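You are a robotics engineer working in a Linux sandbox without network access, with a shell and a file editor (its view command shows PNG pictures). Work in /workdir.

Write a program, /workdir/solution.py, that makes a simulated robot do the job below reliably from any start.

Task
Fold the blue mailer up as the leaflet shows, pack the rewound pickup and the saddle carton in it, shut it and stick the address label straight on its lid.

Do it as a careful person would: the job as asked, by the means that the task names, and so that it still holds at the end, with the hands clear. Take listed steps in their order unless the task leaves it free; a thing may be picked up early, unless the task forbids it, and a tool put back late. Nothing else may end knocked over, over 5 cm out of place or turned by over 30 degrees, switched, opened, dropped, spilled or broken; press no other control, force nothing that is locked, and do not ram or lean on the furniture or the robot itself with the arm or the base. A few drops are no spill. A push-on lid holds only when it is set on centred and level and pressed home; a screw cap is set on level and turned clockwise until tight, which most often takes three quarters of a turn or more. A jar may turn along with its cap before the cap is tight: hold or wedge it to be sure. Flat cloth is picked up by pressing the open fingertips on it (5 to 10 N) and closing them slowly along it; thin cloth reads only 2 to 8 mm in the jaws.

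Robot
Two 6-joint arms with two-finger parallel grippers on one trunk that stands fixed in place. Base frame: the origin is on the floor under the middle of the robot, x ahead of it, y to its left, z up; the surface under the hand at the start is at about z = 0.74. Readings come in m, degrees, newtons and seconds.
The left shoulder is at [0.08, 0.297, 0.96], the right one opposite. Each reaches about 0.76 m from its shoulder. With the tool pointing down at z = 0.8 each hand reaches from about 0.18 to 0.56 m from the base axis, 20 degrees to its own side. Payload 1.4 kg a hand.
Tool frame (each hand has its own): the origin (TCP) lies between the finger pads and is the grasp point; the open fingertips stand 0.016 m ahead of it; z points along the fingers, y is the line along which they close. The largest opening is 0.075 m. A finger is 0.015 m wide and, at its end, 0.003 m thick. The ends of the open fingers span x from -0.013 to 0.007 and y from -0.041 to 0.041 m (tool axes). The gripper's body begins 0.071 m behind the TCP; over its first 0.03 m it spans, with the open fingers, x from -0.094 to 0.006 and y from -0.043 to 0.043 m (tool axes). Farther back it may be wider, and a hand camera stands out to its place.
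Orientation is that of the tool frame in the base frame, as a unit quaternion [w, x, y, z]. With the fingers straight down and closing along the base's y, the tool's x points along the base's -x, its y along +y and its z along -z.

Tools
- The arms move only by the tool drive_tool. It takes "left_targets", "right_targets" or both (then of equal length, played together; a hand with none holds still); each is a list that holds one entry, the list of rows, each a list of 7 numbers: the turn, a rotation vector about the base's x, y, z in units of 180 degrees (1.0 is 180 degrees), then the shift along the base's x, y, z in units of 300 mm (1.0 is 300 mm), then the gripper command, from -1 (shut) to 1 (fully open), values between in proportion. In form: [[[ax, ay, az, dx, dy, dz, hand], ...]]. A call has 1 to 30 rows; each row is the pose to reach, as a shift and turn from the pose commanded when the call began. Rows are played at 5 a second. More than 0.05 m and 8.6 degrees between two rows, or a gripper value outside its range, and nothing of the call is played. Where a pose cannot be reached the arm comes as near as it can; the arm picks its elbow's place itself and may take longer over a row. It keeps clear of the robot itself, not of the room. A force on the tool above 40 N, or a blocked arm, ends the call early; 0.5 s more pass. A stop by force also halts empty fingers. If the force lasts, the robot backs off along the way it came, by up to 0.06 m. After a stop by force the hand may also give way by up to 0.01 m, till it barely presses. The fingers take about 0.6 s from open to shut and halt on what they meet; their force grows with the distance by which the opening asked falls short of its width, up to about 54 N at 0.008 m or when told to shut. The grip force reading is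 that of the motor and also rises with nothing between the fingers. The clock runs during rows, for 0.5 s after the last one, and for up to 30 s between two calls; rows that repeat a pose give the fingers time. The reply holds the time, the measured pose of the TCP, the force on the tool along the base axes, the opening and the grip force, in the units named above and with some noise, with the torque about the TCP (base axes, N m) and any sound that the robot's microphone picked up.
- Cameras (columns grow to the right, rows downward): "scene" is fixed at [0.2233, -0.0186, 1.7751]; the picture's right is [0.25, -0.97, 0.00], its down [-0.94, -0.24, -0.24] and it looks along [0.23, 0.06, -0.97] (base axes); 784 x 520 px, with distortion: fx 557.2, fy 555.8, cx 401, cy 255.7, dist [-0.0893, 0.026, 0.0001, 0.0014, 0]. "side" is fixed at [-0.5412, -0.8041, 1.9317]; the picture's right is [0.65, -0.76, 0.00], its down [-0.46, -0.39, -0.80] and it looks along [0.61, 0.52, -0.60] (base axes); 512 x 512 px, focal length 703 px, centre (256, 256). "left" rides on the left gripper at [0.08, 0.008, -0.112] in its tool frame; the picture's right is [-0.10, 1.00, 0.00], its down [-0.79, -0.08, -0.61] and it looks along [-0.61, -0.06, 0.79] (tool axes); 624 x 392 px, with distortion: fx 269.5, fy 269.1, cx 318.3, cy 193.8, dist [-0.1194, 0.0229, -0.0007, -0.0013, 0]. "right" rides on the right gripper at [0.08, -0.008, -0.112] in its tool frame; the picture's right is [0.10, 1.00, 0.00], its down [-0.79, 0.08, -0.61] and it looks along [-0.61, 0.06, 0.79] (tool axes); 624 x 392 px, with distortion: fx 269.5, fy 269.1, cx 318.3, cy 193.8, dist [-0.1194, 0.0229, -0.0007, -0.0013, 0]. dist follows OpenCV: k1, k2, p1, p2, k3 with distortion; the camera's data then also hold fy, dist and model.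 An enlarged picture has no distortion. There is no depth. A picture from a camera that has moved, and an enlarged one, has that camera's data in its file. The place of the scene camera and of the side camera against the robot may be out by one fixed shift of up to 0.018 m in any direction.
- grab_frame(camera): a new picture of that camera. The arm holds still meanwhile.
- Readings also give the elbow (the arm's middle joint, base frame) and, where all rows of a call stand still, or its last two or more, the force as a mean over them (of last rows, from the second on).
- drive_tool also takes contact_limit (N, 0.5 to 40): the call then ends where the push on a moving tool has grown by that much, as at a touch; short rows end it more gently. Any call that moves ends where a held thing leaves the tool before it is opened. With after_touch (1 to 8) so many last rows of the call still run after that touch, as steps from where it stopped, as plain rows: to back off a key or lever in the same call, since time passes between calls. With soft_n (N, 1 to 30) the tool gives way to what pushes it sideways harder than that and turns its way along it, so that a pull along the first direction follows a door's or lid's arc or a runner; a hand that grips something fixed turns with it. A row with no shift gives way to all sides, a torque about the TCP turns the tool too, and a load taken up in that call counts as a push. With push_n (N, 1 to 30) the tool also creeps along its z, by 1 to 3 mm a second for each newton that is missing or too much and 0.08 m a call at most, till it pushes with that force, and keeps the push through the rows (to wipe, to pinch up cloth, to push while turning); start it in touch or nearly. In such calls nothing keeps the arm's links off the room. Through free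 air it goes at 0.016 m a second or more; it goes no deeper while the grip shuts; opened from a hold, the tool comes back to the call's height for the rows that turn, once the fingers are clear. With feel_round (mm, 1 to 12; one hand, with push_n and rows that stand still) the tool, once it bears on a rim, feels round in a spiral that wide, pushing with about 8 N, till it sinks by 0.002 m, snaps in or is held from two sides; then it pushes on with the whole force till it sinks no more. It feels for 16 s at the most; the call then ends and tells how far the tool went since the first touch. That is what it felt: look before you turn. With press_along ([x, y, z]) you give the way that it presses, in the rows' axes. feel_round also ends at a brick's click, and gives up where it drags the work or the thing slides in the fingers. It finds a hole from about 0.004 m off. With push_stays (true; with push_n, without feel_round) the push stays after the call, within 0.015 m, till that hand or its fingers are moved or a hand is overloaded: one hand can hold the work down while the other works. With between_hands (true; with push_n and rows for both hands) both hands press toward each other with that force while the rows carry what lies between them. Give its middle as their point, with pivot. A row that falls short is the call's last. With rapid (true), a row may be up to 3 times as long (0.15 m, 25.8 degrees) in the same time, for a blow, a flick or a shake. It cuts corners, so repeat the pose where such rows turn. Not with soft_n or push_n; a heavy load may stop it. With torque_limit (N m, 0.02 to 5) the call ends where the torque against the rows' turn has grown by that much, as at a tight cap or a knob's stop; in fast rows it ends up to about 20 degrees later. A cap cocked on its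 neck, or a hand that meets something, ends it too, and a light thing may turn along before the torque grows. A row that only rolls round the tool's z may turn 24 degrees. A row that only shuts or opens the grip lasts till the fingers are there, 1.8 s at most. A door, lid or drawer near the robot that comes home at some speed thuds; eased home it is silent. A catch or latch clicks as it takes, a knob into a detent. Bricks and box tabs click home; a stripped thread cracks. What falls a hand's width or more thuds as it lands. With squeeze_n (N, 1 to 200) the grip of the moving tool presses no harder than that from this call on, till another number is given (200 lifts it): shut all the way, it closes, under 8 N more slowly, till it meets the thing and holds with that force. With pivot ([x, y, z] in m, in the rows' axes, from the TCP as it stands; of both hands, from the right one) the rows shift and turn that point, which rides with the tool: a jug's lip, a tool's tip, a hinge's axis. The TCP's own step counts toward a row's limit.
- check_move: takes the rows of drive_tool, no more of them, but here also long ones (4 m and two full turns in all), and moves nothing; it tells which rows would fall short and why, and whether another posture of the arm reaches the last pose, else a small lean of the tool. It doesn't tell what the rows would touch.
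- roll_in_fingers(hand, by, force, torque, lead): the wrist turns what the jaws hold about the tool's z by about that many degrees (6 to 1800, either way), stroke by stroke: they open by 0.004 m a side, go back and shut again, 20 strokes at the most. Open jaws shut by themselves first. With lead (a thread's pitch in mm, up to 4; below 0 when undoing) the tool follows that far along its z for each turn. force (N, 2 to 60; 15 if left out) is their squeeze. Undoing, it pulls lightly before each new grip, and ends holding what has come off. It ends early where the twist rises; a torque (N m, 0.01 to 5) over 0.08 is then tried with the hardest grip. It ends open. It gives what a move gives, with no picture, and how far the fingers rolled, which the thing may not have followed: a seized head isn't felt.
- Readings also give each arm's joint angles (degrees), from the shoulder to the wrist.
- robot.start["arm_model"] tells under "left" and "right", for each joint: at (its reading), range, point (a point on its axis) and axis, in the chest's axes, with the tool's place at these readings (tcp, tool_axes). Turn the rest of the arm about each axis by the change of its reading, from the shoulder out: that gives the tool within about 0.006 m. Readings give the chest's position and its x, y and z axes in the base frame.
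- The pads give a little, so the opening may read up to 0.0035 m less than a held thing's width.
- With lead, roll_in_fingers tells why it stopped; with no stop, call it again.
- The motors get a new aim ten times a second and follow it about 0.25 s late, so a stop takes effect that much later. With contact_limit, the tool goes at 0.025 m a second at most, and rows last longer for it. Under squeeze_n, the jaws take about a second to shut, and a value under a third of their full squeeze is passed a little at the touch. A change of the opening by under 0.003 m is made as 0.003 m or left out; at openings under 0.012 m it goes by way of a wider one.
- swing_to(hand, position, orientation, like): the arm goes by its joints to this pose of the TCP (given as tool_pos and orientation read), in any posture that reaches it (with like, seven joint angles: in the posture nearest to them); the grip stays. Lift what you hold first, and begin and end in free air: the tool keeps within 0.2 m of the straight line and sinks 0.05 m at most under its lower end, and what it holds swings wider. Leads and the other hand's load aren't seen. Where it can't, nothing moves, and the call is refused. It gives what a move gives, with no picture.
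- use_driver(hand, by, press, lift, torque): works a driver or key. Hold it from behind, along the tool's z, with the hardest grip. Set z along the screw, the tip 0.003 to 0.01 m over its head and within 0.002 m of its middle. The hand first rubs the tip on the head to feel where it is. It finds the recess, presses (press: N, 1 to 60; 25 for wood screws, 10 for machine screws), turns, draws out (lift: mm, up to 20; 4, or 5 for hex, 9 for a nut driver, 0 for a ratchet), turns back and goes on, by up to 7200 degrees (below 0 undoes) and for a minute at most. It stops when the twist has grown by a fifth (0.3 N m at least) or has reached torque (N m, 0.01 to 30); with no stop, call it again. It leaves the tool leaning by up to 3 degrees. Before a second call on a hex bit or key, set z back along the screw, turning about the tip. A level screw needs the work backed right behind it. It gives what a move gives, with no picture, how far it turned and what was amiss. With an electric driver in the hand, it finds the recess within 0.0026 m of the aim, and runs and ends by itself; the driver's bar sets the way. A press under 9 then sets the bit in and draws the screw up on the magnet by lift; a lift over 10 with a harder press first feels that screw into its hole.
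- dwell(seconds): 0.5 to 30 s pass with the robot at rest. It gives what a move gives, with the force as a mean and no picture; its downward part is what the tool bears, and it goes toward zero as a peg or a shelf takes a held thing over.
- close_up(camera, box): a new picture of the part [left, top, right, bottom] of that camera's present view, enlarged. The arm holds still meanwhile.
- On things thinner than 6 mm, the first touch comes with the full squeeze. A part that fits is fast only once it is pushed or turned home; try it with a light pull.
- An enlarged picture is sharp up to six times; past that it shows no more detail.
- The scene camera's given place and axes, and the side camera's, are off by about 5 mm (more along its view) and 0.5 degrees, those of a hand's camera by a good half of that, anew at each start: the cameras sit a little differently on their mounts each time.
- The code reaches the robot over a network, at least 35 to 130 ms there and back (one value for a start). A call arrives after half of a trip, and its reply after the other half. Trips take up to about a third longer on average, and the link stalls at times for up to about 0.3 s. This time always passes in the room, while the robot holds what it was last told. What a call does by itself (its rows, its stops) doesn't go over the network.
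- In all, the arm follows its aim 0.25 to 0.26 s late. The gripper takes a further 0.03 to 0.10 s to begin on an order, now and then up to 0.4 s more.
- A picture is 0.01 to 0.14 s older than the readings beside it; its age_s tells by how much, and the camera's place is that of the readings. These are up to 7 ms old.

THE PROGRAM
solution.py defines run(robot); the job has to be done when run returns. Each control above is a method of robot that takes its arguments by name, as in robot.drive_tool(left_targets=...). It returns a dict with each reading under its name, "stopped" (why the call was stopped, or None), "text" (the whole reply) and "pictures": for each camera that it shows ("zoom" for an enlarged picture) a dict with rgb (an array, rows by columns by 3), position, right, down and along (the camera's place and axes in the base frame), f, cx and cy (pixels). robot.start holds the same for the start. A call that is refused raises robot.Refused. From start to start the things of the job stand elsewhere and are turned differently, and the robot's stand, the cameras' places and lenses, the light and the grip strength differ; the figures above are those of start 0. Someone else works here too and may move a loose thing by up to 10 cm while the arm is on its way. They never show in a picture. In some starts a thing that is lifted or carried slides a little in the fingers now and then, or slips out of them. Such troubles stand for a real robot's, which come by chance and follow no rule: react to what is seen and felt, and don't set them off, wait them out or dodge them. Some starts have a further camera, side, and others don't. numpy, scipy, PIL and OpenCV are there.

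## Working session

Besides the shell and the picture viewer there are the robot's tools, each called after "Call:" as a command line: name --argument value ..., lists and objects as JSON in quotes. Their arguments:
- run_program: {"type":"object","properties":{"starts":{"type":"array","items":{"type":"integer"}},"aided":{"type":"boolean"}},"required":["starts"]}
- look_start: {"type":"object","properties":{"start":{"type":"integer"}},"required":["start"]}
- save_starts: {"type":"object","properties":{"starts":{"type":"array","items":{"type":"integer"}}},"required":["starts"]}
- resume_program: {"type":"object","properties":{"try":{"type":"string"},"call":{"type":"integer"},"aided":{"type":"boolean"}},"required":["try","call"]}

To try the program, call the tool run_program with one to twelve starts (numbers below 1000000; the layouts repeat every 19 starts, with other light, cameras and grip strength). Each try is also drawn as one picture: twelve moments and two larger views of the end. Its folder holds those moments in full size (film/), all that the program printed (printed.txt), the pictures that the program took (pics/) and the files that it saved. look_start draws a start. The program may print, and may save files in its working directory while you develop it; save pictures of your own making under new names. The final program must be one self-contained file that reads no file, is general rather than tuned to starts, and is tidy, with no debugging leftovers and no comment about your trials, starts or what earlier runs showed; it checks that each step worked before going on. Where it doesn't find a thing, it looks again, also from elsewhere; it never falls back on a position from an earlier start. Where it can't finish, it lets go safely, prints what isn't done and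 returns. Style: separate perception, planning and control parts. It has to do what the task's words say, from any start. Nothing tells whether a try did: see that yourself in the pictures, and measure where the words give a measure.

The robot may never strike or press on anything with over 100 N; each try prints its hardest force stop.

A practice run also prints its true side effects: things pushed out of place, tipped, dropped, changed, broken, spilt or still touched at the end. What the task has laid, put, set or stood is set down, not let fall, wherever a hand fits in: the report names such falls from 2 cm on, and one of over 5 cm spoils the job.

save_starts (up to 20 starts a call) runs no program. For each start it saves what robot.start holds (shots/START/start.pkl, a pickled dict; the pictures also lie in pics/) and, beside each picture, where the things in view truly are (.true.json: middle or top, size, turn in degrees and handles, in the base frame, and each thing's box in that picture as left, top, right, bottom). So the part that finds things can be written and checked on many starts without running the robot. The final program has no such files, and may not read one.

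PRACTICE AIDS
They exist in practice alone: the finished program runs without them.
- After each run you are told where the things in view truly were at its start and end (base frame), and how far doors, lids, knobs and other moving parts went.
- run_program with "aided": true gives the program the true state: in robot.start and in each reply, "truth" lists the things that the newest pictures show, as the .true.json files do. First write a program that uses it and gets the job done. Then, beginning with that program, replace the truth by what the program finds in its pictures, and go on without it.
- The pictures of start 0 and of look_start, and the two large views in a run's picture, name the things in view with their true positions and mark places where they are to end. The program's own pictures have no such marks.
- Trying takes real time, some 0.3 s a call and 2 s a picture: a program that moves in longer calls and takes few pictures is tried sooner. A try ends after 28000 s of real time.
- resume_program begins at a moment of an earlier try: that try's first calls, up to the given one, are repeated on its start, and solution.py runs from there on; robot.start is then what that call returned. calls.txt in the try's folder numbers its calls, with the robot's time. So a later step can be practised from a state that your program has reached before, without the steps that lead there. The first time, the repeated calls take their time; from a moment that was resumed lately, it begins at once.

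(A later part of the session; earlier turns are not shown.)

```bash
cd /workdir; cat src/55_strokes.py
```

```text
# ======================================================================================
# Planning: the strokes that fold the card
# ======================================================================================

def all_attitudes():
    """The hand's axes for every lean up to 72 degrees and every roll."""
    leans = [np.eye(3)] + [turn((cos(way), sin(way), 0), 12 * ring) for ring in range(1, 7)
                           for way in np.arange(0, 360, 360 / (8, 12, 18, 24, 36, 36)[ring - 1])]
    return np.array([lean @ turn(Z, roll) @ DOWN for lean in leans for roll in np.arange(0, 360, 22.5)])


ATTITUDES = all_attitudes()
LEANS = np.degrees(np.arccos(-ATTITUDES[:, 2, 2]))
LIFT_OPENING = 44.0
TUCK_FOLD = 120.0
PIN_FORCE, DRAG = 22.0, 1.2
LATCH_FORCES = (10, 15, 20, 25)
LABEL_FREE, LABEL_DROOP, LABEL_HOVER = 71.0, 4.0, 30.0
OUTER, INNER = -1, 1
CAMERA, SIGHT = np.array([80.0, 0, -128]), unit((-0.35, 0, 0.94))
TIP_BALLS = HAND_BALLS[HAND_BALLS[:, 2] > -50]


def tip_poses(mailer, point, *normals):
    """Poses of the shut fingers whose tip rests, at a point, on planes with these normals."""
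    axes = mailer.frame[:3, :3] @ ATTITUDES
    return pose(point + sum((np.abs(normal @ axes) @ (6.5, 3, 0))[:, None] * normal for normal in normals), axes)


def grip_axes(panel, slope, slant, sign):
    """Axes, in the flat blank's frame, of a hand that meets a panel's free edge.

    The fingers close across a plane that rises from the crease at the slope, and slant within that plane."""
    back = turn(Z, slant) @ PANELS[panel].outward
    return turn(PANELS[panel].axis, slope) @ np.c_[np.cross(back, sign * Z), sign * Z, -back]


def grip_pose(mailer, panel, tip, slant, sign):
    """The fingers on both faces of a panel, their tips at a point of the flat blank."""
    return mailer.panel_frames()[panel] @ pose((*tip, CARD / 2), grip_axes(panel, 0, slant, sign))


def push_stop(mailer, panel, point, force=0.0, gap=0.0, face=OUTER, finger=0, opening=0.0, touch=(), attitudes=ATTITUDES,
              flank=8.0, **more):
    """One finger (1 or -1), or both shut (0), on a face of a panel, the tip over a point of the flat blank.

    Where the finger leans past the panel's edge, its flank bears on that edge instead, which is avoided beyond some millimetres."""
    frame, outline, axes = mailer.panel_frames()[panel], PANELS[panel], mailer.frame[:3, :3] @ attitudes
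    centres, radii = np.split(TIP_BALLS[finger * TIP_BALLS[:, 1] >= 0], [3], 1)
    balls = centres @ np.swapaxes(frame[:3, :3].T @ axes, 1, 2)
    beside = np.maximum(((balls[..., :2] + point) @ outline.normals.T - outline.limits).max(-1), 0)
    reach = np.sqrt(np.maximum(radii.T ** 2 - beside ** 2, 0))
    depths = np.where((reach > 0) | (radii.T < 1.6), reach - face * balls[..., 2], -np.inf)
    depth = depths.max(1)
    heights = CARD / 2 + face * (CARD / 2 + gap + depth)
    places = apply(frame, np.c_[np.tile(point, (len(depth), 1)), heights]) - finger * opening / 2 * axes[:, :, 1]
    stop = Stop(pose(places, axes), mailer, opening, -face * force * frame[:3, 2], (panel, *touch), **more)
    stop.cost += 1.7 * (1 + attitudes[:, 2, 2]) + ((depth - depths[:, radii[:, 0] < 2].max(1)) / flank) ** 2
    return stop


def bent(mailer, shares, slope):
    """The mailer with a chain of creases bent further, each by its share, until the last panel has a slope."""
    more = max(slope - sum(mailer.angles[name] for name in shares), 0)
    return mailer.folded({name: mailer.angles[name] + share * more for name, share in shares.items()})


def pad_stop(mailer, panel, shares, point, lean, slant, sign, below=0.0, beyond=0.0, press=0.0, lift=0.0,
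             opening=LIFT_OPENING, speed=30):
    """The end of the outer finger's pad at a point of a panel's underside, or below it or farther in."""
    frame = mailer.panel_frames()[panel]
    along = -frame[:3, :3] @ PANELS[panel].outward
    axes = mailer.frame[:3, :3] @ grip_axes(panel, 90 - lean, slant, sign)
    at = apply(frame, (*point, 0)) + beyond * along - below * Z
    at[2] = max(at[2], mailer.frame[2, 3] + 3 * sin(lean) + 6 * abs(sin(slant)))
    return Stop(pose(at + sign * axes[:, 1] * opening / 2, axes), mailer, opening, press * along + lift * frame[:3, 2],
                ("table", *shares), speed=speed, toward=frame[:3, 2])


def pry_stroke(mailer, panel, edge, shares, slope, slant, sign):
    """Press a finger's pad against a cut edge that lies on the table and draw it up by friction."""
    def stop(state, **more):
        return pad_stop(state, panel, shares, edge, 7, slant, sign, **more)

    stops = [stop(mailer, below=-22, beyond=-6, speed=50), stop(mailer, below=9, beyond=-6, lift=-3.5),
             stop(mailer, below=9, beyond=5, press=7, lift=-3.5), stop(mailer, below=9, beyond=5, press=7, lift=-3)]
    stops += [stop(bent(mailer, shares, part * slope), beyond=5, press=7, lift=1.5 + part, speed=10 + 15 * part) for part in (0.1, 0.3, 0.5, 0.75, 1)]
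    raised = stops[-1].mailer
    stops.append(stop(raised, beyond=-10, speed=60))
    stops[-1].mailer = mailer.sprung_back({name: (0.7 if len(shares) == 1 else 1) * raised.angles[name] for name in shares})
    return stops[:4], stops[4:-1], stops[-1:]


def scoop_stroke(mailer, panel, edge, tip, shares, slope, slant, sign):
    """Bring a finger under the edge of a panel that stands a little off the table, slide in and grip it."""
    def stop(state, lean, slanted, point=edge, **more):
        return pad_stop(state, panel, shares, point, lean, slanted * slant, sign, **more)

    stops = [stop(mailer, 12, 0.3, below=-20, beyond=-9, speed=50), stop(mailer, 12, 0.3, below=9, beyond=-9, lift=-1.5),
             stop(mailer, 12, 0.3, below=9, beyond=2, press=4.5, lift=-1.5)]
    for part in (0.4, 0.55, 0.7, 0.85, 1):
        stops.append(stop(bent(mailer, shares, part * slope), 12 + (78 - slope) * (part - 0.25) / 0.75, part,
                          below=4, beyond=4 * part + 2, press=5 - 3 * part, lift=1))
    state = stops[-1].mailer
    stops.append(stop(state, 90 - slope, 1, tip, opening=16))
    stops[-1].ignore = (panel,)
    return stops + [Stop(grip_pose(state, panel, tip, slant, sign), state, 0, touch=("table", *shares), ignore=(panel,), speed=25)]


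def hold_down(mailer, wall, angle, opening):
    """The force with which a hand that turns a wall has to keep the base on the table."""
    return -Z * (0 if opening else 0.7 + mailer.torque(wall, angle) / 80)


def ear_grip(mailer, wall, side, tip, slant, sign):
    """Makes the stops of a hand that holds a wall's ear; the ear may be bent to any angle that leaves it room."""
    s, w, ear = SIDE[side], 1 if wall == "back" else -1, f"{side} {wall} ear"

    def stop(angle, opening=0.0, back=0.0, bends=np.arange(0, 61, 7.5), speed=45):
        bends = np.array([bend for bend in bends if 43.5 * sin(bend - 4) * -cos(angle) < 3.5 * sin(angle)] or [0])
        poses = [grip_pose(mailer.folded({wall: angle, ear: bend}), ear, (s * tip[0], w * tip[1]), s * w * slant, sign)
                 @ pose(-back * Z) for bend in bends]
        return Stop(poses, mailer.folded({wall: angle}), opening, hold_down(mailer, wall, angle, opening),
                    ("table", wall, f"{side} wing"), (ear,), bends ** 2 / 2500, speed)
    return stop


def turn_and_leave(stop, mailer, wall, ear, first, top):
    """Turn a gripped wall to an angle; then back to where it will rest, and let go."""
    rested = mailer.sprung_back({wall: top}, held=True).folded({ear: min(mailer.angles[ear], 8)})
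    rest, bend = rested.angles[wall], mailer.angles[ear] / 2
    there = [stop(angle) for angle in np.linspace(first, top, 2 + int((top - first) / 13))[1:-1]] + [stop(top, bends=[-6 if top < 120 else 0])]
    back = [stop(angle, speed=60) for angle in np.linspace(top, rest, 5)[1:]]
    for part, share in zip(back, (0.75, 0.5, 0.25, 0)):
        part.force = share * there[-1].force - (1 - share) * 0.7 * Z
    leave = [stop(rest, 26, away, np.maximum(bend + np.array([-15, -7, 0, 7]), 0), 60) for away in (0, 22, 45)]
    leave[-1].mailer = rested
    return there, back + leave


def raise_stroke(mailer, wall, side, top, tip, slope, slant, sign):
    """Scoop up an ear and turn its wall up by it: the stops to take hold, to turn, and to leave."""
    s, w, ear = SIDE[side], 1 if wall == "back" else -1, f"{side} {wall} ear"
    take = scoop_stroke(mailer, ear, (s * 127.5, w * 76), (s * tip[0], w * tip[1]), {ear: 1}, slope, s * w * slant, sign)
    mailer = mailer.sprung_back({ear: slope})
    return take, *turn_and_leave(ear_grip(mailer, wall, side, tip, slant, sign), mailer, wall, ear, mailer.angles[wall], top)


def regrip_stroke(mailer, wall, side, top, tip, ahead, slant, sign):
    """Grip the ear of a half-raised wall, the hand some degrees ahead of the wall, and turn the wall on."""
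    ear, stop = f"{side} {wall} ear", ear_grip(mailer, wall, side, tip, slant, sign)
    first, bends = mailer.angles[wall] + ahead, np.maximum(mailer.angles[ear] + np.array([-15, -7, 0, 7]), 0)
    take = [stop(first, opening, away, bends) for opening, away in ((48, 45), (48, 22), (48, 0), (0, 0))]
    for part in take[:-1]:
        part.mailer = mailer
        part.poses[:, :3, 3] += stop(mailer.angles[wall], bends=bends[:1]).pose[:3, 3] - take[-1].pose[:3, 3]
    return take, *turn_and_leave(stop, mailer, wall, ear, first, top)


def edge_hold_stroke(mailer, panel, angle, tip, depth, slant, sign, press):
    """Grip a raised panel, which brings its crease to an angle, just to have a hold on the mailer."""
    def stop(opening, away, state, press=0.0):
        axes = grip_pose(held, panel, tip, slant, sign)[:3, :3]
        return Stop(pose(grip_pose(state, panel, tip, slant, sign)[:3, 3], axes) @ pose(-away * Z), state, opening,
                    -Z * press, ("table", "tuck", *(name for name in PANELS if PANELS[name].parent == panel)), (panel,))

    held = mailer.folded({panel: angle})
    opened = [stop(44, part * depth, mailer) for part in (0, 0.5, 1)]
    return opened[::-1] + [stop(0, 0, held)], [stop(0, 0, held, press)], [stop(0, 0, held)] + opened


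def tipped(mailer, tilt=None):
    """The mailer rocked back until it lies on its lid, with its base and front wall in the air; or part of the way."""
    back = mailer.angles["back"] - (0 if mailer.angles["base"] > 10 else 3)
    return mailer.folded({"back": back, "base": back if tilt is None else tilt})


def tip_stroke(mailer, along):
    """Press the half-raised lid down to the table, where it stays."""
    def press(share, gap=0.0):
        return push_stop(tipped(mailer, share * tipped(mailer).angles["base"]), "lid", (along, 135), gap=gap, face=INNER, speed=45,
                         touch=("table", "back"))
    return [press(0, 14), press(0)], [press(share) for share in (0.3, 0.6, 0.9)], [press(1, 25)]


def lay_stroke(mailer, along, first, top, slant, sign):
    """Grip the front wall of the tipped mailer, the fingers at some slope, and lay the base down with that wall upright."""
    def stop(tilt, slope, opening=0.0, away=0.0, state=None):
        held = mailer.folded({"base": tilt, "front": slope - tilt})
        grip = grip_pose(held, "front", (along, -91), slant, sign)
        grip[:3, 3] = grip_pose(state or held, "front", (along, -91), slant, sign)[:3, 3]
        return Stop(grip @ pose(-away * Z), state or held, opening, -Z * (0 if opening else 0.5 + (slope - tilt) / 40),
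                    ("table", "front", *EARS["front"]), () if opening else ("front",), speed=60)

    mailer = tipped(mailer)
    tilt, rested = mailer.angles["base"], mailer.sprung_back({"front": top}).folded({"base": 0, "back": mailer.angles["back"] + 3})
    take = [stop(tilt, first, opening, away, mailer) for opening, away in ((56, 42), (56, 20), (56, 0), (0, 0))]
    there = [stop(tilt * (1 - share), first + share * (top - first)) for share in (0.25, 0.5, 0.75, 1)]
    return take, there, [stop(0, 76), stop(0, 76, 50, 0, rested), stop(0, 76, 50, 30, rested)]


def front_stroke(mailer, along):
    """Push the half-raised front wall right over."""
    def push(angle, load=1.0, gap=0.0, reach=46):
        return push_stop(mailer.folded({"front": angle}), "front", (along, -HALF_DEPTH - reach), load * mailer.torque("front", angle) / reach,
                         gap, touch=EARS["front"], speed=45)

    now, rest = mailer.angles["front"], mailer.sprung_back({"front": FULL_FOLD}, held=True).angles["front"]
    there = [push(angle) for angle in (60, 76, 92, 108, 124, 137, 147) if angle > now + 4]
    return [push(now, 0, 12), push(now, 0)], there, [push(130, 0.6), push(112, 0.3), push(95, 0), push(rest, 0, 10)]


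def ear_stroke(mailer, wall, side):
    """Push the ear of a raised wall right round; low down, and dragging it down so that the wall stays up.

    The ear of a wall that is all but upright is first dragged up, or it would dig into the side flap."""
    s, w, ear = SIDE[side], 1 if wall == "back" else -1, f"{side} {wall} ear"

    def push(angle, load=0.0, gap=0.0, drag=0.0):
        state = mailer.folded({ear: angle, wall: mailer.angles[wall] + drag * max(84 - mailer.angles[wall], 0)})
        stop = push_stop(state, ear, (s * 117, w * (69 - 6 * drag)), load * mailer.torque(ear, angle) / 37, gap, touch=("table", "base"), flank=1.0, speed=55)
        stop.force[2] -= 1.2 * drag * (load > 0)
        return stop

    now, up = mailer.angles[ear], np.clip((mailer.angles[wall] - 80) / 6, 0, 1)
    course = ((25, 2, -up), (50, 2, -up), (75, 1.5, 0.3 - up), (100, 1, 0.7), (120, 1, 1), (138, 0.7, 1), (152, 0.5, 1))
    there = [push(angle, load, 0, drag) for angle, load, drag in course if angle > now + 5]
    return [push(now, 0, 13), push(now)], there, [push(130, 0.5, 0, 1), push(105, 0.1, 0, 1), push(88, 0, 3, 1), push(88, 0, 14)]


def side_creases(side):
    return [f"{side} {part}" for part in ("outer", "top", "inner")]


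def side_parts(side):
    return [*side_creases(side), f"{side} front ear", f"{side} back ear"]


def flap_stop(mailer, side, sign, part, reach, wall, hem, lean, opening=0.0, inward=0.0, up=0.0, gap=0.0, speed=35):
    """The inner finger on a side flap's inner wall, or the outer finger on its outer wall; the fingers close across the creases."""
    s, (outer, top, inner), panel = SIDE[side], side_creases(side), f"{side} {part}"
    ears = [f"{side} {wall} ear" for wall in EARS]
    angles = {outer: wall, top: min(hem, 90), inner: hem - 90} | dict.fromkeys(ears, wall)
    state = mailer.folded({name: max(angle, mailer.angles[name]) for name, angle in angles.items()})
    attitudes = np.array([grip_axes(outer, 90 - lean, s * slant, sign) for slant in range(-40, 11, 10)])
    stop = push_stop(state, panel, (PANELS[panel].hinge[0] + s * reach, 0), 0, gap, OUTER, sign if panel == inner else -sign, opening,
                     ("table", outer, top, inner), attitudes, speed=speed, ignore=(outer, top, inner, *ears) if panel == outer else ())
    stop.force = mailer.direction(-s * inward, 0, up)
    return stop
< truncated lines 250-328 >
..._stroke(mailer, leaning, slant, sign):
    """Wedge lid and tuck between the fingers, lower them until the tuck is behind the front wall, and press the lid home.

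    The tuck is bent no further than it must be, since its spring is what keeps the lid shut."""
    def stop(lid, lean, depth, opening, press=0.0, down=0.0, gap=0.0):
        frame = mailer.folded({"lid": lid}).panel_frames()["lid"]
        behind, across = apply(frame, (0, LID_END - depth, -gap)), mailer.direction(0, -cos(leaning * lean), -sin(leaning * lean))
        _, along, inside = apply(inverse(frame), behind + opening * across) - (0, LID_END, CARD)
        tuck = np.clip(np.degrees(np.arctan2(inside, along)), min(mailer.angles["tuck"], 90), 180) if inside > 0 else 90
        back = turn(across, slant) @ np.cross(across, mailer.direction(1, 0))
        axes = np.c_[np.cross(back, sign * across), sign * across, -back]
        return Stop(pose(behind + across * opening / 2 + 6 * abs(sin(slant)) * back, axes), mailer.folded({"lid": lid, "tuck": tuck}),
                    opening, press * frame[:3, 2] - down * Z, ("lid", "tuck", "front"), speed=32, toward=frame[:3, 2])

    now = mailer.angles["lid"]
    take = [stop(now, now / 2, *row) for row in ((-44, 48, 0, 0, 11), (-16, 48, 0, 0, 11), (4, 47, 0, 2, 10), (14, 42, 0, 3, 5), (25, 37, 0, 3.5))]
    lower = [stop(*row) for row in ((14, 6, 27, 36, 2, 3), (28, 14, 30, 35, 3, 2), (42, 22, 32, 35, 3, 1), (56, 29, 34, 34, 3), (68, 34, 35, 34, 3), (76, 36, 35, 35, 3))
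             if row[0] > now + 5]
    home = [stop(*row) for row in ((76, 22, 34, 42, 3), (78, 8, 31, 52, 3), (84, 0, 28, 60, 3), (96, 0, 26, 60, 8))]
    return take, lower + home, [stop(90, 0, 26, 60), stop(90, 0, 26, 60, gap=25)]


def spots_near(x, y, xs, ys):
    """Places to hold the card down, each with a cost for its distance from the best."""
    return [(a, b, np.hypot(a - x, b - y) / 30) for a in xs for b in ys]


def ear_spots(wall, side):
    s, w = SIDE[side], 1 if wall == "back" else -1
    return spots_near(-s * 10, w * 10, [-s * x for x in (10, 35, 50)], [w * y for y in (-15, 10)])


def far_spots(side):
    return spots_near(-SIDE[side] * 45, 0, [-SIDE[side] * x for x in (25, 45, 60)], (-18, 0, 18))


def pry_ways(mailer, panel):
    """Ways to lift an ear or a side flap that lies on the table, so that it stays a little off it."""
    side, part = panel.split()[:2]
    s = SIDE[side]
    if part in EARS:
        edges, shares, slope, spots = [(s * 127.5, 76 if part == "back" else -76)], {panel: 1}, 42, ear_spots(part, side)
    else:
        edges, shares, slope, spots = [(s * 204.3, y) for y in (-22, 22)], dict(zip(side_creases(side), (0.03, 0.27, 0.7))), 51, far_spots(side)
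    return [Way(side, abs(slant) / 10, pry_stroke, panel, edge, shares, slope, slant, sign, spots=spots, pushes=True)
            for edge in edges for slant in (0, 20, -20) for sign in (1, -1)]


def raise_ways(mailer):
    return [Way(hand, (100 - top) / 10, raise_stroke, "back", hand, top, (109, 88), 45, slant, SIDE[hand],
                spots=ear_spots("back", hand), lifts=f"{hand} back ear")
            for hand in HANDS for top in (100, 88) for slant in (31, 34)]


def tip_ways(mailer):
    return [Way(hand, 0, tip_stroke, SIDE[hand] * 45) for hand in HANDS]


def lay_ways(mailer):
    return [Way(hand, (first - 60) / 25 + (100 - top) / 40 + slant / 40, lay_stroke, SIDE[hand] * 32, first, top, SIDE[hand] * slant, sign)
            for hand in HANDS for first in (60, 76) for top in (100, 90) for slant in (0, 22) for sign in (1, -1)]


def front_ways(mailer):
    return [Way(hand, along / 60, front_stroke, SIDE[hand] * along,
                spots=spots_near(0, 15, [-SIDE[hand] * x for x in (0, 15, 30, 45)], (10, 30))) for hand in HANDS for along in (22, 40)]


def overfold_ways(mailer):
    return [Way(hand, ahead / 25 + mailer.angles[f"{OTHER[hand]} back ear"] / 10, regrip_stroke, "back", hand, 143, (111, 85), ahead, slant, -SIDE[hand],
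                spots=spots_near(-SIDE[hand] * 120, 0, [-SIDE[hand] * x for x in (120, 135, 165)], (-30, 0)))
            for hand in HANDS for ahead in (12, 22) for slant in (55, 59)]


def ear_ways(mailer, wall, side):
    return [Way(side, 0, ear_stroke, wall, side, spots=far_spots(side))]


def stand_ways(mailer, side):
    return [Way(side, 0, stand_stroke, side, sign, holds=front_hold_ways(mailer, OTHER[side], 12), tilts=True) for sign in (1, -1)]


def roll_ways(mailer, side):
    """The first side is rolled with the walls braced upright; after that they stand, and the box is held by its front wall."""
    holds = front_hold_ways(mailer, OTHER[side], 10) if mailer.angles[f"{OTHER[side]} inner"] > 70 else brace_ways(mailer, OTHER[side])
    return [Way(side, 0, roll_stroke, side, sign, holds=holds) for sign in (1, -1)]


def front_hold_ways(mailer, hand, press=0.7):
    return [Way(hand, 0.3 + abs(slant - 20) / 50, edge_hold_stroke, "front", np.clip(mailer.angles["front"], 76, 89), (SIDE[hand] * 30, -93), 42,
                SIDE[hand] * slant, sign, press) for slant in (0, 22, 38) for sign in (1, -1)]


def brace_ways(mailer, side):
    return [Way(side, abs(lean - 42) / 8 + abs(swing) / 15, brace_stroke, side, lean, swing) for lean in (42, 34) for swing in (0, 15, -15, 28, -28)]


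def tuck_ways(mailer):
    return [Way(hand, along / 60, tuck_stroke, SIDE[hand] * along, holds=lid_hold_ways(mailer, OTHER[hand]), pushes=True)
            for hand in HANDS for along in (-10, 10, 35)]


def lid_hold_ways(mailer, hand):
    """The lid is gripped across a flat wing, the fingers slanting so that their heel stays clear of the tuck."""
    s = SIDE[hand]
    return [Way(hand, abs(slant - 56) / 40, edge_hold_stroke, "lid", max(mailer.angles["lid"], 0), (s * 59, 155), 70, -s * slant, sign, 5)
            for slant, sign in ((40, -s), (52, -s), (64, -s), (74, s), (82, s))]


def wing_ways(mailer, side):
    return [Way(side, 0, wing_stroke, side, holds=front_hold_ways(mailer, OTHER[side], 12), pushes=True)]


def shut_ways(mailer):
    return [Way(hand, abs(slant) / 15 + 4 * (1 - leaning), shut_stroke, leaning, slant, sign, pushes=True)
            for hand in HANDS for leaning in (1, 0.8) for slant in (0, 15, -15) for sign in (1, -1)]


def ear_hold_stroke(mailer, wall, side, slant, sign):
    """Scoop up the ear of a flat wall just to have a hold on the mailer."""
    take = raise_stroke(mailer, wall, side, 0, (105, 80), 45, slant, sign)[0]
    held = take[-1]
    leave = [held] + [Stop(held.pose @ pose(-away * Z), held.mailer, 18, touch=held.touch, ignore=held.ignore) for away in (0, 20, 45)]
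    leave[-1].mailer = mailer.sprung_back({f"{side} {wall} ear": 45})
    return take, [], leave


def holding_ways(mailer):
    """Ways to take hold of the mailer in order to slide it."""
    ways = []
    for hand, (wall, angle) in itertools.product(HANDS, ((wall, mailer.angles[wall]) for wall in EARS)):
        s = SIDE[hand]
        if angle < 12:
            ways += [Way(hand, 3 + abs(slant) / 30, ear_hold_stroke, wall, hand, slant, s, spots=ear_spots(wall, hand), lifts=f"{hand} {wall} ear")
                     for slant in (0, 20, -15)]
        elif wall == "front" and angle > 40:
            ways += front_hold_ways(mailer, hand)
    return ways


def carry(stop, goal):
    """Stops that slide the mailer to another place, against its drag, while the hand holds it as at this stop."""
    start = stop.mailer.frame
    count = int(np.ceil(np.linalg.norm((goal - start)[:2, 3]) / 50 + np.linalg.norm(turn_between(start, goal)) / 14 - 0.01))
    stops = [stop.at(blend(start, goal, (i + 1) / count)) for i in range(count)]
    for before, after in zip([stop] + stops, stops):
        after.force += DRAG * unit((after.pose - before.pose)[:3, 3])
    return stops


def thing_stop(mailer, name, frame, pitch, roll, apart, up, opening, speed=55):
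    """The fingers across a thing's width, or some way above that."""
    grip = pose((0, 0, 6), turn(Y, pitch) @ turn(Z, roll) @ DOWN)
    stop = Stop(pose(up * Z) @ frame @ grip, mailer, min(SIZES[name][1] + opening, 72), speed=speed,
                touch=("table", "base", "front", "back", "lid", "tuck"), ignore=(name,))
    stop.apart = apart
    return stop


def pick_stroke(mailer, name, start, pitch, roll):
    stop = functools.partial(thing_stop, mailer, name, start, pitch, roll, True)
    return [stop(55, 30), stop(25, 30), stop(0, 30, 40), stop(0, -7, 30)], [stop(22, -7)], []


def transfer_stroke(mailer, name, start, pitch, roll, goal):
    """Grip a thing; lift it and lower it at a goal, from over the box's walls if that is where it goes; and leave it."""
    in_box = np.linalg.norm(goal[:3, 3] - mailer.point(0, 0)) < 60
    take, lift, _ = pick_stroke(mailer, name, start, pitch, roll)
    stop, high = functools.partial(thing_stop, mailer, name, goal, pitch, roll, not in_box), 72 if in_box else 22
    return take, lift + [stop(high, -7), stop(high / 2, -7), stop(8, -7), stop(-1, -7, 20)], [stop(0, 4, 20), stop(35, 4), stop(75, 4)]


def pick_ways(name, start):
    return [Way(hand, abs(pitch) / 30, pick_stroke, name, start, pitch, roll) for hand in HANDS for roll in (0, 180) for pitch in (0, 14, -14, 26, -26, 38, -38)]


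def transfer_ways(picks, goals):
    """Ways to take a thing to one of some (pose, cost) goals after one of some ways to pick it up."""
    return [Way(pick.hand, pick.cost + cost, transfer_stroke, *pick.details, goal @ pose(axes=turn(Z, flip)))
            for pick in picks for goal, cost in goals for flip in (0, 180)]


def berths(mailer, name):
    """Where a thing is set down in the box, as (pose, cost); tilted a little for the hand to clear the lid."""
    rows = {"carton": ((19, 17), (19, 23)), "pickup": ((-15, 4), (-13, 8))}[name]
    return [(mailer.frame @ pose((0, y, CARD + SIZES[name][1] / 2 * sin(tilt)), turn(X, tilt)), i / 2) for i, (y, tilt) in enumerate(rows)]


def label_stop(mailer, label, grip, tip, opening=0.0, away=0.0, speed=40):
    """The fingers, at a slope and a slant, on the near end of a label; their tips at a point in the frame where it lies."""
    slope, slant, sign = grip
    across = turn(X, -slope) @ Z
    back = turn(across, slant) @ turn(X, -slope) @ -Y
    axes = np.c_[np.cross(back, sign * across), sign * across, -back]
    return Stop(label @ pose(tip + (away + 6 * abs(sin(slant))) * back, axes), mailer, opening, touch=("lid",), ignore=("feeder",), speed=speed)


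def peel_stroke(mailer, label, grip):
    """Grip the end of the label that overhangs the feeder, and peel the label off."""
    def stop(lifted, *more, up=0.0):
        stop = label_stop(mailer, label, grip, (0, lifted - 40, up) - (lifted - 16) * turn(X, -grip[0]) @ Y, *more)
        stop.apart = True
        return stop

    return [stop(25, 52, 45), stop(25, 52, 20), stop(25, 52), stop(25, 0, 0, 25)], [stop(45), stop(65), stop(80)], [stop(80, up=45)]


def hanging_label(slope, up):
    """The pose, in the mailer's frame, of the label at a slope with its far end some way above where that is to be stuck."""
    return pose(np.add(LABEL_ON_LID, (0, 40, up)), turn(X, -slope)) @ pose(-40 * Y)


def stick_stroke(mailer, grip, amiss=np.eye(4)):
    """Set the far end of the held label on the lid, lower the rest about it, and draw the fingers out.

    Amiss is how the label is off its expected place in the fingers."""
    def stop(slope, *more, up=0.0):
        chord, label = LABEL_FREE * (1 - 0.1 * np.radians(hanging - slope) ** 2), hanging_label(slope, up)
        flat = mailer.frame @ label @ inverse(label @ amiss) @ pose(LABEL_ON_LID)
        return label_stop(mailer, flat, grip, (0, 40, up) - chord * turn(X, -slope) @ Y, *more)

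    hanging = grip[0] + LABEL_DROOP
    there = [stop(slope) for slope in np.linspace(hanging, 12, 5)]
    return [stop(hanging, up=LABEL_HOVER), stop(hanging, up=6)], there, [stop(12, 8, away) for away in (0, 14, 28, 50)]


def look_stroke(mailer, target, side):
    """The hand's camera looks at a point of the mailer, at best from a given side."""
    axes, askew = mailer.frame[:3, :3] @ ATTITUDES, np.degrees(np.arccos(-ATTITUDES @ SIGHT @ unit(side)))
    return [Stop(pose(mailer.point(*target) - axes @ (CAMERA + 245 * SIGHT), axes), mailer, cost=askew ** 2 / 100)], [], []


def press_stroke(mailer, spots, pitch, roll):
    """Press on the lid at some spots (x, y, the fingers' opening), one after the other."""
    def stop(x, y, opening, up, force=0.0):
        axes = turn(X, pitch) @ turn(Z, roll) @ DOWN
        return Stop(mailer.frame @ pose((x, y, LID_TOP + up + 6 * abs(sin(pitch))), axes), shut, opening, -force * Z, ("lid", "tuck"), speed=60)

    shut = mailer.folded({"lid": 91, "tuck": 89})
    presses = [stop(*spot, *press) for spot in spots for press in ((9,), (0, 4), (0, 10), (0, 10), (9,))]
    return [stop(*spots[0], 60)], presses, [stop(*spots[-1], 60)]


def peel_ways(label):
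    return [Way("right", abs(slope - 42) / 10 + abs(slant) / 20, peel_stroke, label, (slope, slant, sign))
            for slope in (36, 45, 54) for slant in (0, 20, -20) for sign in (1, -1)]


def stick_ways(mailer, peels):
    return [Way("right", peel.cost, stick_stroke, peel.details[1], spots=spots_near(20, 18, (5, 20), (10, 25))) for peel in peels]


def press_ways(mailer, spots):
    return [Way(hand, abs(pitch) / 20 + (hand == "right"), press_stroke, spots, pitch, roll) for hand in HANDS for pitch in (0, 15, 28) for roll in (90, -90)]


def lying_flat(mailer):
    return [name for name in PANELS if abs(mailer.panel_frames()[name][2, 2]) > 0.995]


def pin_stop(mailer, spots, aside=0.0):
    """The stop of a hand that holds the card down, at best leaning aside (along X) by some degrees; spots are (x, y, cost)."""
    steep = LEANS < 50
    leaning = 2.7 * ((ATTITUDES[steep, :2, 2] + (sin(aside), 0)) ** 2).sum(1) * (3 if aside else 1)
    cost = np.concatenate([leaning + extra for _, _, extra in spots])
    poses = np.concatenate([tip_poses(mailer, mailer.point(x, y, LID_TOP if mailer.angles["lid"] > 80 else CARD), Z)[steep] for x, y, _ in spots])
    return Stop(poses, mailer, 0, -PIN_FORCE * Z, ("table", *lying_flat(mailer)), cost=cost, speed=30)


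def plan_pin(arm, room, stop, states, others):
    """Choose a pinning pose that is clear of the other arm and of the mailer in all its states."""
    order = np.argsort(stop.cost)
    best = np.inf
    for first in range(0, len(order), 400):
        chosen = order[first:first + 400]
        if stop.cost[chosen[0]] > best:
            break
        cost = rate(arm, room, stop, chosen, others)
        for state in states:
            chosen, cost = chosen[np.isfinite(cost)], cost[np.isfinite(cost)]
            cost = np.maximum(cost, rate(arm, room, Stop(stop.poses, state, stop.opening, touch=stop.touch), chosen, None))
        cost += stop.cost[chosen]
        if cost.min(initial=np.inf) < best:
            best, stop.pose = cost.min(), stop.poses[chosen[cost.argmin()]]
    return best
```

```bash
cd /workdir; sed -n 248,332p src/55_strokes.py
```

```text
    stop.force = mailer.direction(-s * inward, 0, up)
    return stop


def stand_stroke(mailer, side, sign):
    """Get a finger under a side flap while the mailer is tilted, lift it until its outer wall stands, and bend its top crease."""
    stop = functools.partial(flap_stop, mailer, side, sign, "inner")
    take = [stop(75, 18, 0, 56, gap=25), stop(40, 18, 0, 58, gap=9)]
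    there = [stop(40, wall, hem, 60, 0, inward, up) for wall, hem, inward, up in (
        (24, 12, 0.5, 1), (42, 10, 1, 1), (62, 10, 1, 0.5), (80, 10, 1.5, 0), (92, 25, 4, -1), (92, 50, 3, -2), (92, 72, 1.5, -2.5), (92, 90, 0, -2.5))]
    back = [stop(40, wall, hem, 60, gap=gap, speed=60) for wall, hem, gap in ((86, 66, 0), (70, 52, 0), (50, 42, 12))]
    return take, there, back


def tilting(hold, side):
    """The stop of a hand that holds the mailer as at another, but with one side of it lifted off the table."""
    edge = hold.mailer.frame @ pose((-SIDE[side] * HALF_WIDTH, 0, 0))
    return Stop(edge @ pose(5 * Z, turn(Y, -SIDE[side] * 8)) @ inverse(edge) @ hold.pose, hold.mailer, 0, 0.5 * Z, speed=30)


def roll_stroke(mailer, side, sign):
    """Back a side flap's outer wall with one finger, curl the flap over the ears with the other, and pinch it home."""
    outer, top, inner = side_creases(side)
    stop = functools.partial(flap_stop, mailer.folded({wall: max(mailer.angles[wall], 86) for wall in EARS}), side, sign)
    if mailer.angles[top] + mailer.angles[inner] < 75:
        take = [stop("inner", 24, 0, 0, 60, 20, gap=14), stop("inner", 24, 0, 0, 60, 20)]
        lift = [stop("inner", 24, 68, 55, 60, 30, 1, -0.5), stop("inner", 24, 84, 68, 56, 38, 1.5, -1)]
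    else:
        take = [stop("outer", 44, 0, 0, 60, 54, gap=14), stop("outer", 44, 0, 0, 60, 54)]
        lift = [stop("outer", 44, 72, 0, 60, 46, 2.5)]
    curl = [stop("outer", *row) for row in ((38, 90, 80, 48, 40, 2, -2), (38, 90, 92, 32, 44, 2, -3), (36, 90, 104, 16, 48, 2, -4),
                                            (33, 90, 122, 0, 44, 0, -5), (28, 90, 145, 0, 31, -1, -4), (27, 90, 165, 0, 20, 0, 0),
                                            (27, 90, 180, 0, 10, 0, 2))]
    curl[-1].peak = -LATCH_FORCES[-2] * Z
    leave = [stop("outer", 25, 90, 180, 0, 40, gap=15) for _ in range(2)]
    leave[1].poses = pose(62 * Z) @ leave[1].poses
    leave[1].mailer = leave[1].mailer.folded({outer: 54, top: 50, inner: 58})
    return take, lift + curl, leave


def brace_stroke(mailer, side, lean, swing):
    """Lay the slanting edges of the open fingers on both ears of one side and press them down, which stands the walls upright."""
    s = SIDE[side]
    axes = mailer.frame[:3, :3] @ turn(Z, swing) @ turn(Y, s * lean) @ turn(Z, 90 - 90 * s) @ DOWN

    def stop(share, force, up=0.0, speed=30):
        state = mailer.folded({wall: mailer.angles[wall] + share * (91 - mailer.angles[wall]) for wall in EARS})
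        front, back = (apply(state.panel_frames()[f"{side} {wall} ear"], (s * 116, w * 98.3, CARD / 2)) for wall, w in zip(EARS, (-1, 1)))
        opening = np.clip((back - front) @ mailer.direction(0, 1) - 8, 0, FULL_OPENING)
        return Stop(pose((front + back) / 2 + up * Z + axes @ (15, 0, 9), axes), state, opening, force * mailer.direction(-s / 10, 0, -1),
                    ignore=[f"{side} {wall} ear" for wall in EARS], speed=speed)

    return [stop(0, 0, 18), stop(0, 3)], [stop(0, 7), stop(0.5, 9), stop(1, 12)], [stop(1, 0, 4), stop(1, 0, 25, 60)]


def tuck_stroke(mailer, along):
    """Push the tuck over while the other hand holds the lid."""
    def push(angle, load=1.0, gap=0.0, reach=40):
        return push_stop(mailer.folded({"tuck": angle}), "tuck", (along, LID_END + reach), load * mailer.torque("tuck", angle) / reach,
                         gap, touch=("lid",), flank=3.0, speed=55)

    now, rest = mailer.angles["tuck"], mailer.sprung_back({"tuck": TUCK_FOLD}, held=True).angles["tuck"]
    there = [push(angle) for angle in np.linspace(12, TUCK_FOLD, 8) if angle > now + 4]
    return [push(now, 0, 13), push(now, 0)], there, [push(98, 0.6), push(80, 0.3), push(rest, 0), push(rest, 0, 14)]


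def wing_stroke(mailer, side):
    """Push a wing of the upright lid right round, low down so that the lid gives little."""
    wing = f"{side} wing"

    def push(angle, load=0.0, gap=0.0, lid=0.0):
        state = mailer.folded({wing: angle, "lid": mailer.angles["lid"] + lid})
        return push_stop(state, wing, (SIDE[side] * 109, 155), load * mailer.torque(wing, angle) / 37, gap, touch=("lid",), flank=2.0, speed=55)

    now = mailer.angles[wing]
    course = ((22, 1, 5), (45, 1, 8), (70, 1, 5), (95, 1, 0), (118, 1, -3), (138, 1, -4), (155, 1, -5))
    there = [push(angle, load, 0, lid) for angle, load, lid in course if angle > now + 5]
    return [push(now, 0, 13), push(now)], there, [push(132, 0.5), push(108, 0.1), push(88, 0, 3), push(88, 0, 14)]


def shut_stroke(mailer, leaning, slant, sign):
    """Wedge lid and tuck between the fingers, lower them until the tuck is behind the front wall, and press the lid home.

    The tuck is bent no further than it must be, since its spring is what keeps the lid shut."""
    def stop(lid, lean, depth, opening, press=0.0, down=0.0, gap=0.0):
```

```bash
cd /workdir; sed -n 1,330p src/70_job.py
```

```text
# ======================================================================================
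# The job: finding things, moving about, holding and shifting the mailer
# ======================================================================================

CALIBRATION_POSES = [(0, 0, 0, 0, 170), (25, 30, 80, -30, 110), (-20, -30, 70, 30, 120), (30, -25, -20, 0, 100),
                     (-15, 30, -70, 20, 120), (20, 0, -100, -20, 130), (-25, 0, 20, 40, 90), (35, 10, 110, 0, 90)]
LOOKOUTS = ((400, 250, 990), (400, 60, 990))
HAUNTS = {"leaflet": ((660, 0), 220, np.arange(-110, -69, 3)), "feeder": ((450, -330), 220, np.arange(-150, -29, 6))}


class Worker:
    """What all steps share: what is known of the things, and moves through free air."""

    def __init__(self, robot):
        self.rig = Rig(robot)
        self.room = Room()
        self.mailer = Mailer(pose(WORK_AREA))
        self.doubts = dict.fromkeys(PANELS, 1.0)
        self.fast = {}
        self.things = {}
        self.packed = {}
        self.pins = {}

    def note(self, name, frame):
        self.things[name], self.room.blocks[name] = frame, obstacle(name, frame)

    def outlooks(self):
        """Pictures of the whole table: from above with the arms out of the way, then from each hand."""
        rig = self.rig
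        for hand in HANDS:
            self.park(hand, FULL_OPENING)
        yield rig.look("scene")
        for hand in HANDS:
            for x, y, z in LOOKOUTS:
                self.go(hand, natural_pose(rig.arms[hand], (x, -SIDE[hand] * y, z), 20), FULL_OPENING)
                yield rig.look(hand)
                yield rig.look("scene")
            self.park(hand, FULL_OPENING)

    def find(self, name, *haunts):
        """Look for a thing in some regions (middle, reach, yaws), from one place after another."""
        for view in self.outlooks():
            for haunt in haunts:
                frame = find_figure(view, FIGURES[name], *haunt)
                if frame is not None:
                    return frame
        raise Trouble(f"the {name} is not to be seen")

    def survey(self):
        """Find the table's edges and the things on it."""
        self.room = Room(self.room.blocks, *table_edges(next(self.outlooks())))
        for name, haunt in HAUNTS.items():
            self.note(name, self.find(name, haunt))
        for name in ITEMS:
            self.note(name, self.find(name, ((400, self.room.left_edge - 230), 240, np.arange(0, 180, 8))))

    def calibration_pose(self, hand, pitch, sideways, roll, x, height):
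        """A pose from which a hand's camera sees the flat blank, as near to a given attitude as there is room for."""
        arm, s = self.rig.arms[hand], SIDE[hand]
        for share in np.arange(1, 0, -0.1):
            position = np.maximum(self.mailer.point(x, 30, height + 40 * (1 - share)), (340 - 40 * share, -np.inf, 0))
            tip = natural_pose(arm, position, share * pitch, share * sideways * s, share * roll * s)
            q, slack = arm.solve(tip)
            balls = arm.balls(q[None], FULL_OPENING)
            if slack > 4 and self.room.slack(balls, self.mailer)[0] > 12 and (balls[0, :, 2] - BALL_RADII).min() > TABLE + 60:
                return tip
        return None

    def calibrate(self):
        """Look at the flat blank from all round, to learn what the arms' readings and the cameras' data are off by."""
        rig, calibration = self.rig, self.rig.calibration

        def sight(view, reach):
            found = read_blank(view, self.mailer.point(0, 0), reach, yaw_of(self.mailer.frame) + np.arange(-8, 9, 2))
            calibration.sightings += [(view, found[1])] if found else []
            return found

        self.mailer = Mailer(self.find("blank", ((330, 0), 240, np.arange(-150, -29, 3))))
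        for hand in HANDS:
            self.park(hand, FULL_OPENING)
        self.mailer = Mailer((sight(rig.look("scene", self.mailer.point(0, 60), 260), 21) or [self.mailer.frame])[0])
        for hand in HANDS:
            for tip in (self.calibration_pose(hand, *wish) for wish in CALIBRATION_POSES):
                if tip is not None:
                    self.go(hand, tip, FULL_OPENING)
                    view = rig.look(hand)
                    calibration.fingertips[hand] += [(view, *found) for found in open_fingertips(view)]
                    sight(view, 45)
            self.park(hand, FULL_OPENING)
        if min(sum(view.hand == hand for view, _ in calibration.sightings) for hand in HANDS) < 4:
            raise Setback("the blank was not seen often enough")
        self.mailer = Mailer(calibration.solve(self.mailer.frame))

    def fit(self, view, mailer):
        """Take the mailer as a picture has it; gives whether it was made out near a guess."""
        solid = np.concatenate([view.arms] + [spheres_in(name, mailer.frame @ berth) for name, berth in self.packed.items()])
        doubts = {name: max(doubt, 2 + 3 * (mailer.angles[name] > 8)) for name, doubt in self.doubts.items()}
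        fast = self.fast | ({} if mailer.angles["base"] else {"base": 0})
        guess = mailer.moved(flat_pose(*mailer.frame[:2, 3], yaw_of(mailer.frame), TABLE)).folded(fast)
        sight = see_mailer(view, guess, solid, doubts | dict.fromkeys(fast, 1e-6))
        if sight.good:
            self.mailer = sight.levelled(self.rig.tip(view.hand)[:3, 3] if view.hand else mailer.point(0, 0)).folded(fast)
            self.doubts = sight.doubts
        return sight.good

    def observe(self, camera):
        rig = self.rig
        return self.fit(rig.look(camera) if camera in HANDS else rig.look(camera, self.mailer.point(0, 20, 40), 230), self.mailer)

    def check(self, hand, shift=np.inf):
        """Make sure that the mailer is as it is believed to be, by a hand's camera or else from above."""
        was = self.mailer.frame
        if not self.observe(hand) and not self.observe("scene"):
            raise Setback("the mailer is not as expected")
        if np.linalg.norm((self.mailer.frame - was)[:2, 3]) + 1.5 * np.linalg.norm(turn_between(was, self.mailer.frame)) > shift:
            raise Setback("the mailer has moved")

    def locate(self):
        """Find the mailer wherever it is, with its loose creases more and more in doubt."""
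        for looks, view in enumerate(self.outlooks()):
            self.doubts = {name: max(doubt, min(5 + 5 * looks, 12)) for name, doubt in self.doubts.items()}
            frame = search_figure(view, card_figure(self.mailer), self.mailer.point(0, 0), 180, yaw_of(self.mailer.frame) + np.arange(-60, 61, 4))[0]
            view = view if view.hand else self.rig.look("scene", apply(frame, (0, 20, 40)), 230)
            if self.fit(view, self.mailer) or self.fit(view, self.mailer.moved(frame)):
                return
        raise Trouble("the mailer cannot be made out")

    def go(self, hand, goal, opening):
        rig = self.rig
        for _ in range(3):
            self.come_free(hand)
            rig.settle(hand)
            start = rig.tip(hand), rig.grip[hand]
            if rig.follow(hand, plan_route(rig.arms[hand], self.room, self.mailer, start, (goal, opening), rig.claims(OTHER[hand]))):
                return
        raise Setback(f"the {hand} arm does not get through")

    def draw_back(self, hand, distances, enough):
        """Move a hand back or up by the least of some distances that gives it enough room, or else the most room."""
        rig, arm = self.rig, self.rig.arms[hand]
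        tip = rig.tip(hand)
        poses = np.array([pose(away * unit(up * Z - tip[:3, 2])) @ tip for away in distances for up in (1, 0, 4)])
        q, reach = arm.solve(poses)
        slack = np.where(reach > 2, self.room.slack(arm.balls(q, rig.grip[hand]), self.mailer, others=rig.claims(OTHER[hand])), -99)
        if slack.max() > -1:
            rig.follow(hand, [Stop(poses[np.argmax(np.minimum(slack, enough))], self.mailer, rig.grip[hand], speed=70)])

    def come_free(self, hand):
        """Draw the fingers back if they may be touching the card."""
        if self.room.slack(self.rig.balls(hand), self.mailer)[0] < -1:
            self.draw_back(hand, (20, 40, 60), 4)

    def let_go(self):
        """Take both hands off the mailer and up, without trusting what is believed of it."""
        for hand in HANDS:
            self.unpin(hand)
            if self.rig.tip(hand)[2, 3] < self.mailer.top() + 40:
                self.draw_back(hand, (130, 100, 70, 40), 0)

    def park(self, hand, opening=0.0):
        self.unpin(hand)
        goal = natural_pose(self.rig.arms[hand], (300, -SIDE[hand] * 430, 1000), 14)
        if np.linalg.norm((goal - self.rig.tip(hand))[:3, 3]) > 30:
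            self.go(hand, goal, opening)

    def unpin(self, hand):
        if hand in self.pins:
            self.rig.follow(hand, self.pins.pop(hand)[1:])


class Handler(Worker):
    """Carries out the ways of doing a step, with the other hand holding the mailer."""

    def make_room(self, hand, stops):
        """Take the other hand away if it is near these stops."""
        if OTHER[hand] not in self.pins and gaps(swept(self.rig.arms[hand], stops[::2]), self.rig.claims(OTHER[hand])).min() < 35:
            self.park(OTHER[hand])

    def pinning(self, hand):
        """The spheres of the other arm if it holds the card down."""
        return self.rig.claims(OTHER[hand]) if OTHER[hand] in self.pins else None

    def still_helps(self, way, stops):
        """Whether the other hand presses the card down well enough for a way's stops where it is."""
        rig, hand = self.rig, OTHER[way.hand]
        old, arm, room = self.pins.get(hand, [None])[0], rig.arms[way.hand], self.room
        return (old and any(np.linalg.norm(old.mailer.point(x, y) - old.pose[:3, 3]) < 12 for x, y, _ in way.spots)
                and all(room.slack(rig.balls(hand), stop.mailer, old.touch)[0] > -3 for stop in stops[::2])
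                and plan_stroke(arm, room, stops) + 1 > plan_stroke(arm, room, stops, rig.claims(hand)))

    def help_with(self, way):
        """Have the other hand hold the mailer as a way needs it, or go out of the way."""
        hand, stops = OTHER[way.hand], sum(way.strokes(self.mailer), [])
        if not way.spots and not way.holds:
            self.park(hand)
        elif not self.still_helps(way, in_place(stops)):
            help_ = best_help(self.rig.arms, self.room.lenient(), way, stops)[1]
            if help_ is None:
                raise Setback("no way to hold the mailer")
            for either in HANDS:
                self.unpin(either)
            self.pin(hand, help_) if way.spots else self.hold(help_)

    def pin(self, hand, pin):
        self.approach(hand, [Stop(pose(15 * Z) @ pin.pose, self.mailer)])
        pin = pin.at(self.mailer.frame)
        self.rig.follow(hand, [Stop(pin.pose, self.mailer, 0, -Z, speed=30), pin])
        self.pins[hand] = [pin, Stop(pin.pose, self.mailer, speed=40), Stop(pose(15 * Z) @ pin.pose, self.mailer)]

    def hold(self, way):
        """Have a hand do a way's strokes but for leaving the card."""
        self.approach(way.hand, sum(self.choose([way])[1], []))
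        take, there, back = self.choose([way])[1]
        self.take_up(way.hand, take)
        self.play(way.hand, there, hold=3)
        self.pins[way.hand] = (take + there)[-1:] + back

    def choose(self, ways, others=None):
        """The best of some ways and its strokes."""
        cost, way, strokes = best_way(self.rig.arms, self.room.lenient(), self.mailer, ways, others)
        if way is None:
            raise Setback("no way to reach the card")
        return way, strokes

    def way_for(self, *steps, together=1):
        """The way to do the first of some steps, after sliding the mailer if need be to where the first few can be done."""
        for attempt in range(5):
            cost, way = best_first_way(self.rig.arms, self.room, self.mailer, steps[:together])
            if cost < 7 + 2 * attempt or attempt == 4:
                break
            goal = place_for(self.rig.arms, self.room, self.mailer, steps, together)
            slide = None if goal is None or np.allclose(goal, self.mailer.frame) else self.carrying(holding_ways(self.mailer), goal)
            if slide is None:
                break
            self.perform(slide)
        if way is None:
            raise Setback("no place for the mailer where the card can be reached")
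        return way

    def carrying(self, ways, goal):
        """The best of some grips, with the mailer slid to a place or as near to it as one grip allows."""
        for share in (1, 0.75, 0.5, 0.3) if goal is not None else ():
            part_way = blend(self.mailer.frame, goal, share)
            way = best_way(self.rig.arms, self.room, self.mailer, [carried(way, part_way) for way in ways])[1]
            if way:
                return way
        return None

    def approach(self, hand, stops):
        """Bring a hand to the first of some stops and look at the mailer from there."""
        self.unpin(hand)
        self.make_room(hand, stops)
        self.go(hand, stops[0].pose, stops[0].opening)
        self.check(hand, 24)

    def take_up(self, hand, stops):
        """Play the stops that take up the card; make sure that it is between the fingers, or else that it did not block them."""
        was = self.mailer
        self.play(hand, stops, hold=4)
        if self.rig.opening(hand) < 1 if grips(stops) else np.linalg.norm((self.rig.tip(hand) - stops[-1].pose)[:3, 3]) > 12:
            self.play(hand, stops[::-1])
            self.expect(was)
            raise Setback("the fingers missed the card")

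    def play(self, hand, stops, hold=1):
        if stops:
            self.rig.follow(hand, stops, hold)
            self.expect(stops[-1].mailer)

    def push(self, hand, stops, holding):
        self.rig.push(hand, stops, holding)
        self.expect(stops[-1].mailer)

    def expect(self, mailer):
        self.doubts |= {name: 12.0 for name in PANELS if abs(mailer.angles[name] - self.mailer.angles[name]) > 4}
        self.mailer = mailer

    def loosen(self, panel):
        """Pry up a panel that is too near the table for a finger to get under it."""
        for _ in range(3):
            if self.mailer.rise(panel) < (12 if panel.endswith("inner") else 5):
                self.perform(self.choose(pry_ways(self.mailer, panel))[0])

    @contextlib.contextmanager
    def tilted(self, side):
        """Meanwhile the hand that holds the mailer lifts one side of it off the table."""
        hand = OTHER[side]
        hold = self.pins[hand][0]
        self.rig.follow(hand, [tilting(hold, side)], hold=2)
        try:
            yield
        finally:
            self.rig.follow(hand, [Stop(hold.pose, self.mailer, speed=30), hold])

    def perform(self, way, seconds=0, finish=None):
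        """Take up the card, bend it, hold it so for a while or finish it off, and leave it."""
        hand, other = way.hand, OTHER[way.hand]
        if way.lifts:
            self.loosen(way.lifts)
        slides = not np.allclose(way.strokes(self.mailer)[-1][-1].mailer.frame, self.mailer.frame)
        self.unpin(hand)
        self.help_with(way)
        self.approach(hand, sum(self.choose([way], None if slides else self.pinning(hand))[1], []))
        take, there, back = self.choose([way], None if slides else self.pinning(hand))[1]
        with self.tilted(hand) if way.tilts else contextlib.nullcontext():
            self.take_up(hand, take)
        if slides:
            self.park(other)
        holding = self.pins[other][0] if way.pushes and way.holds else None
        self.push(hand, there, holding) if way.pushes else self.play(hand, there)
        if grips(take) and self.rig.opening(hand) < 1:
            raise Setback("the card slipped out of the fingers")
        if seconds:
            self.rig.wait(seconds)
        if finish:
            finish(hand, there[-1])
        if holding:
            self.rig.follow(other, [holding], hold=0)
        self.play(hand, back)
        self.check(hand)

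    def achieve(self, aim, done, step, tries=4):
        """Do a step until its aim is reached; after a setback, take stock first."""
        for _ in range(tries):
            if done():
                return
            try:
                step()
            except Setback as setback:
                print(f"Trying again to {aim}: {setback}.")
```

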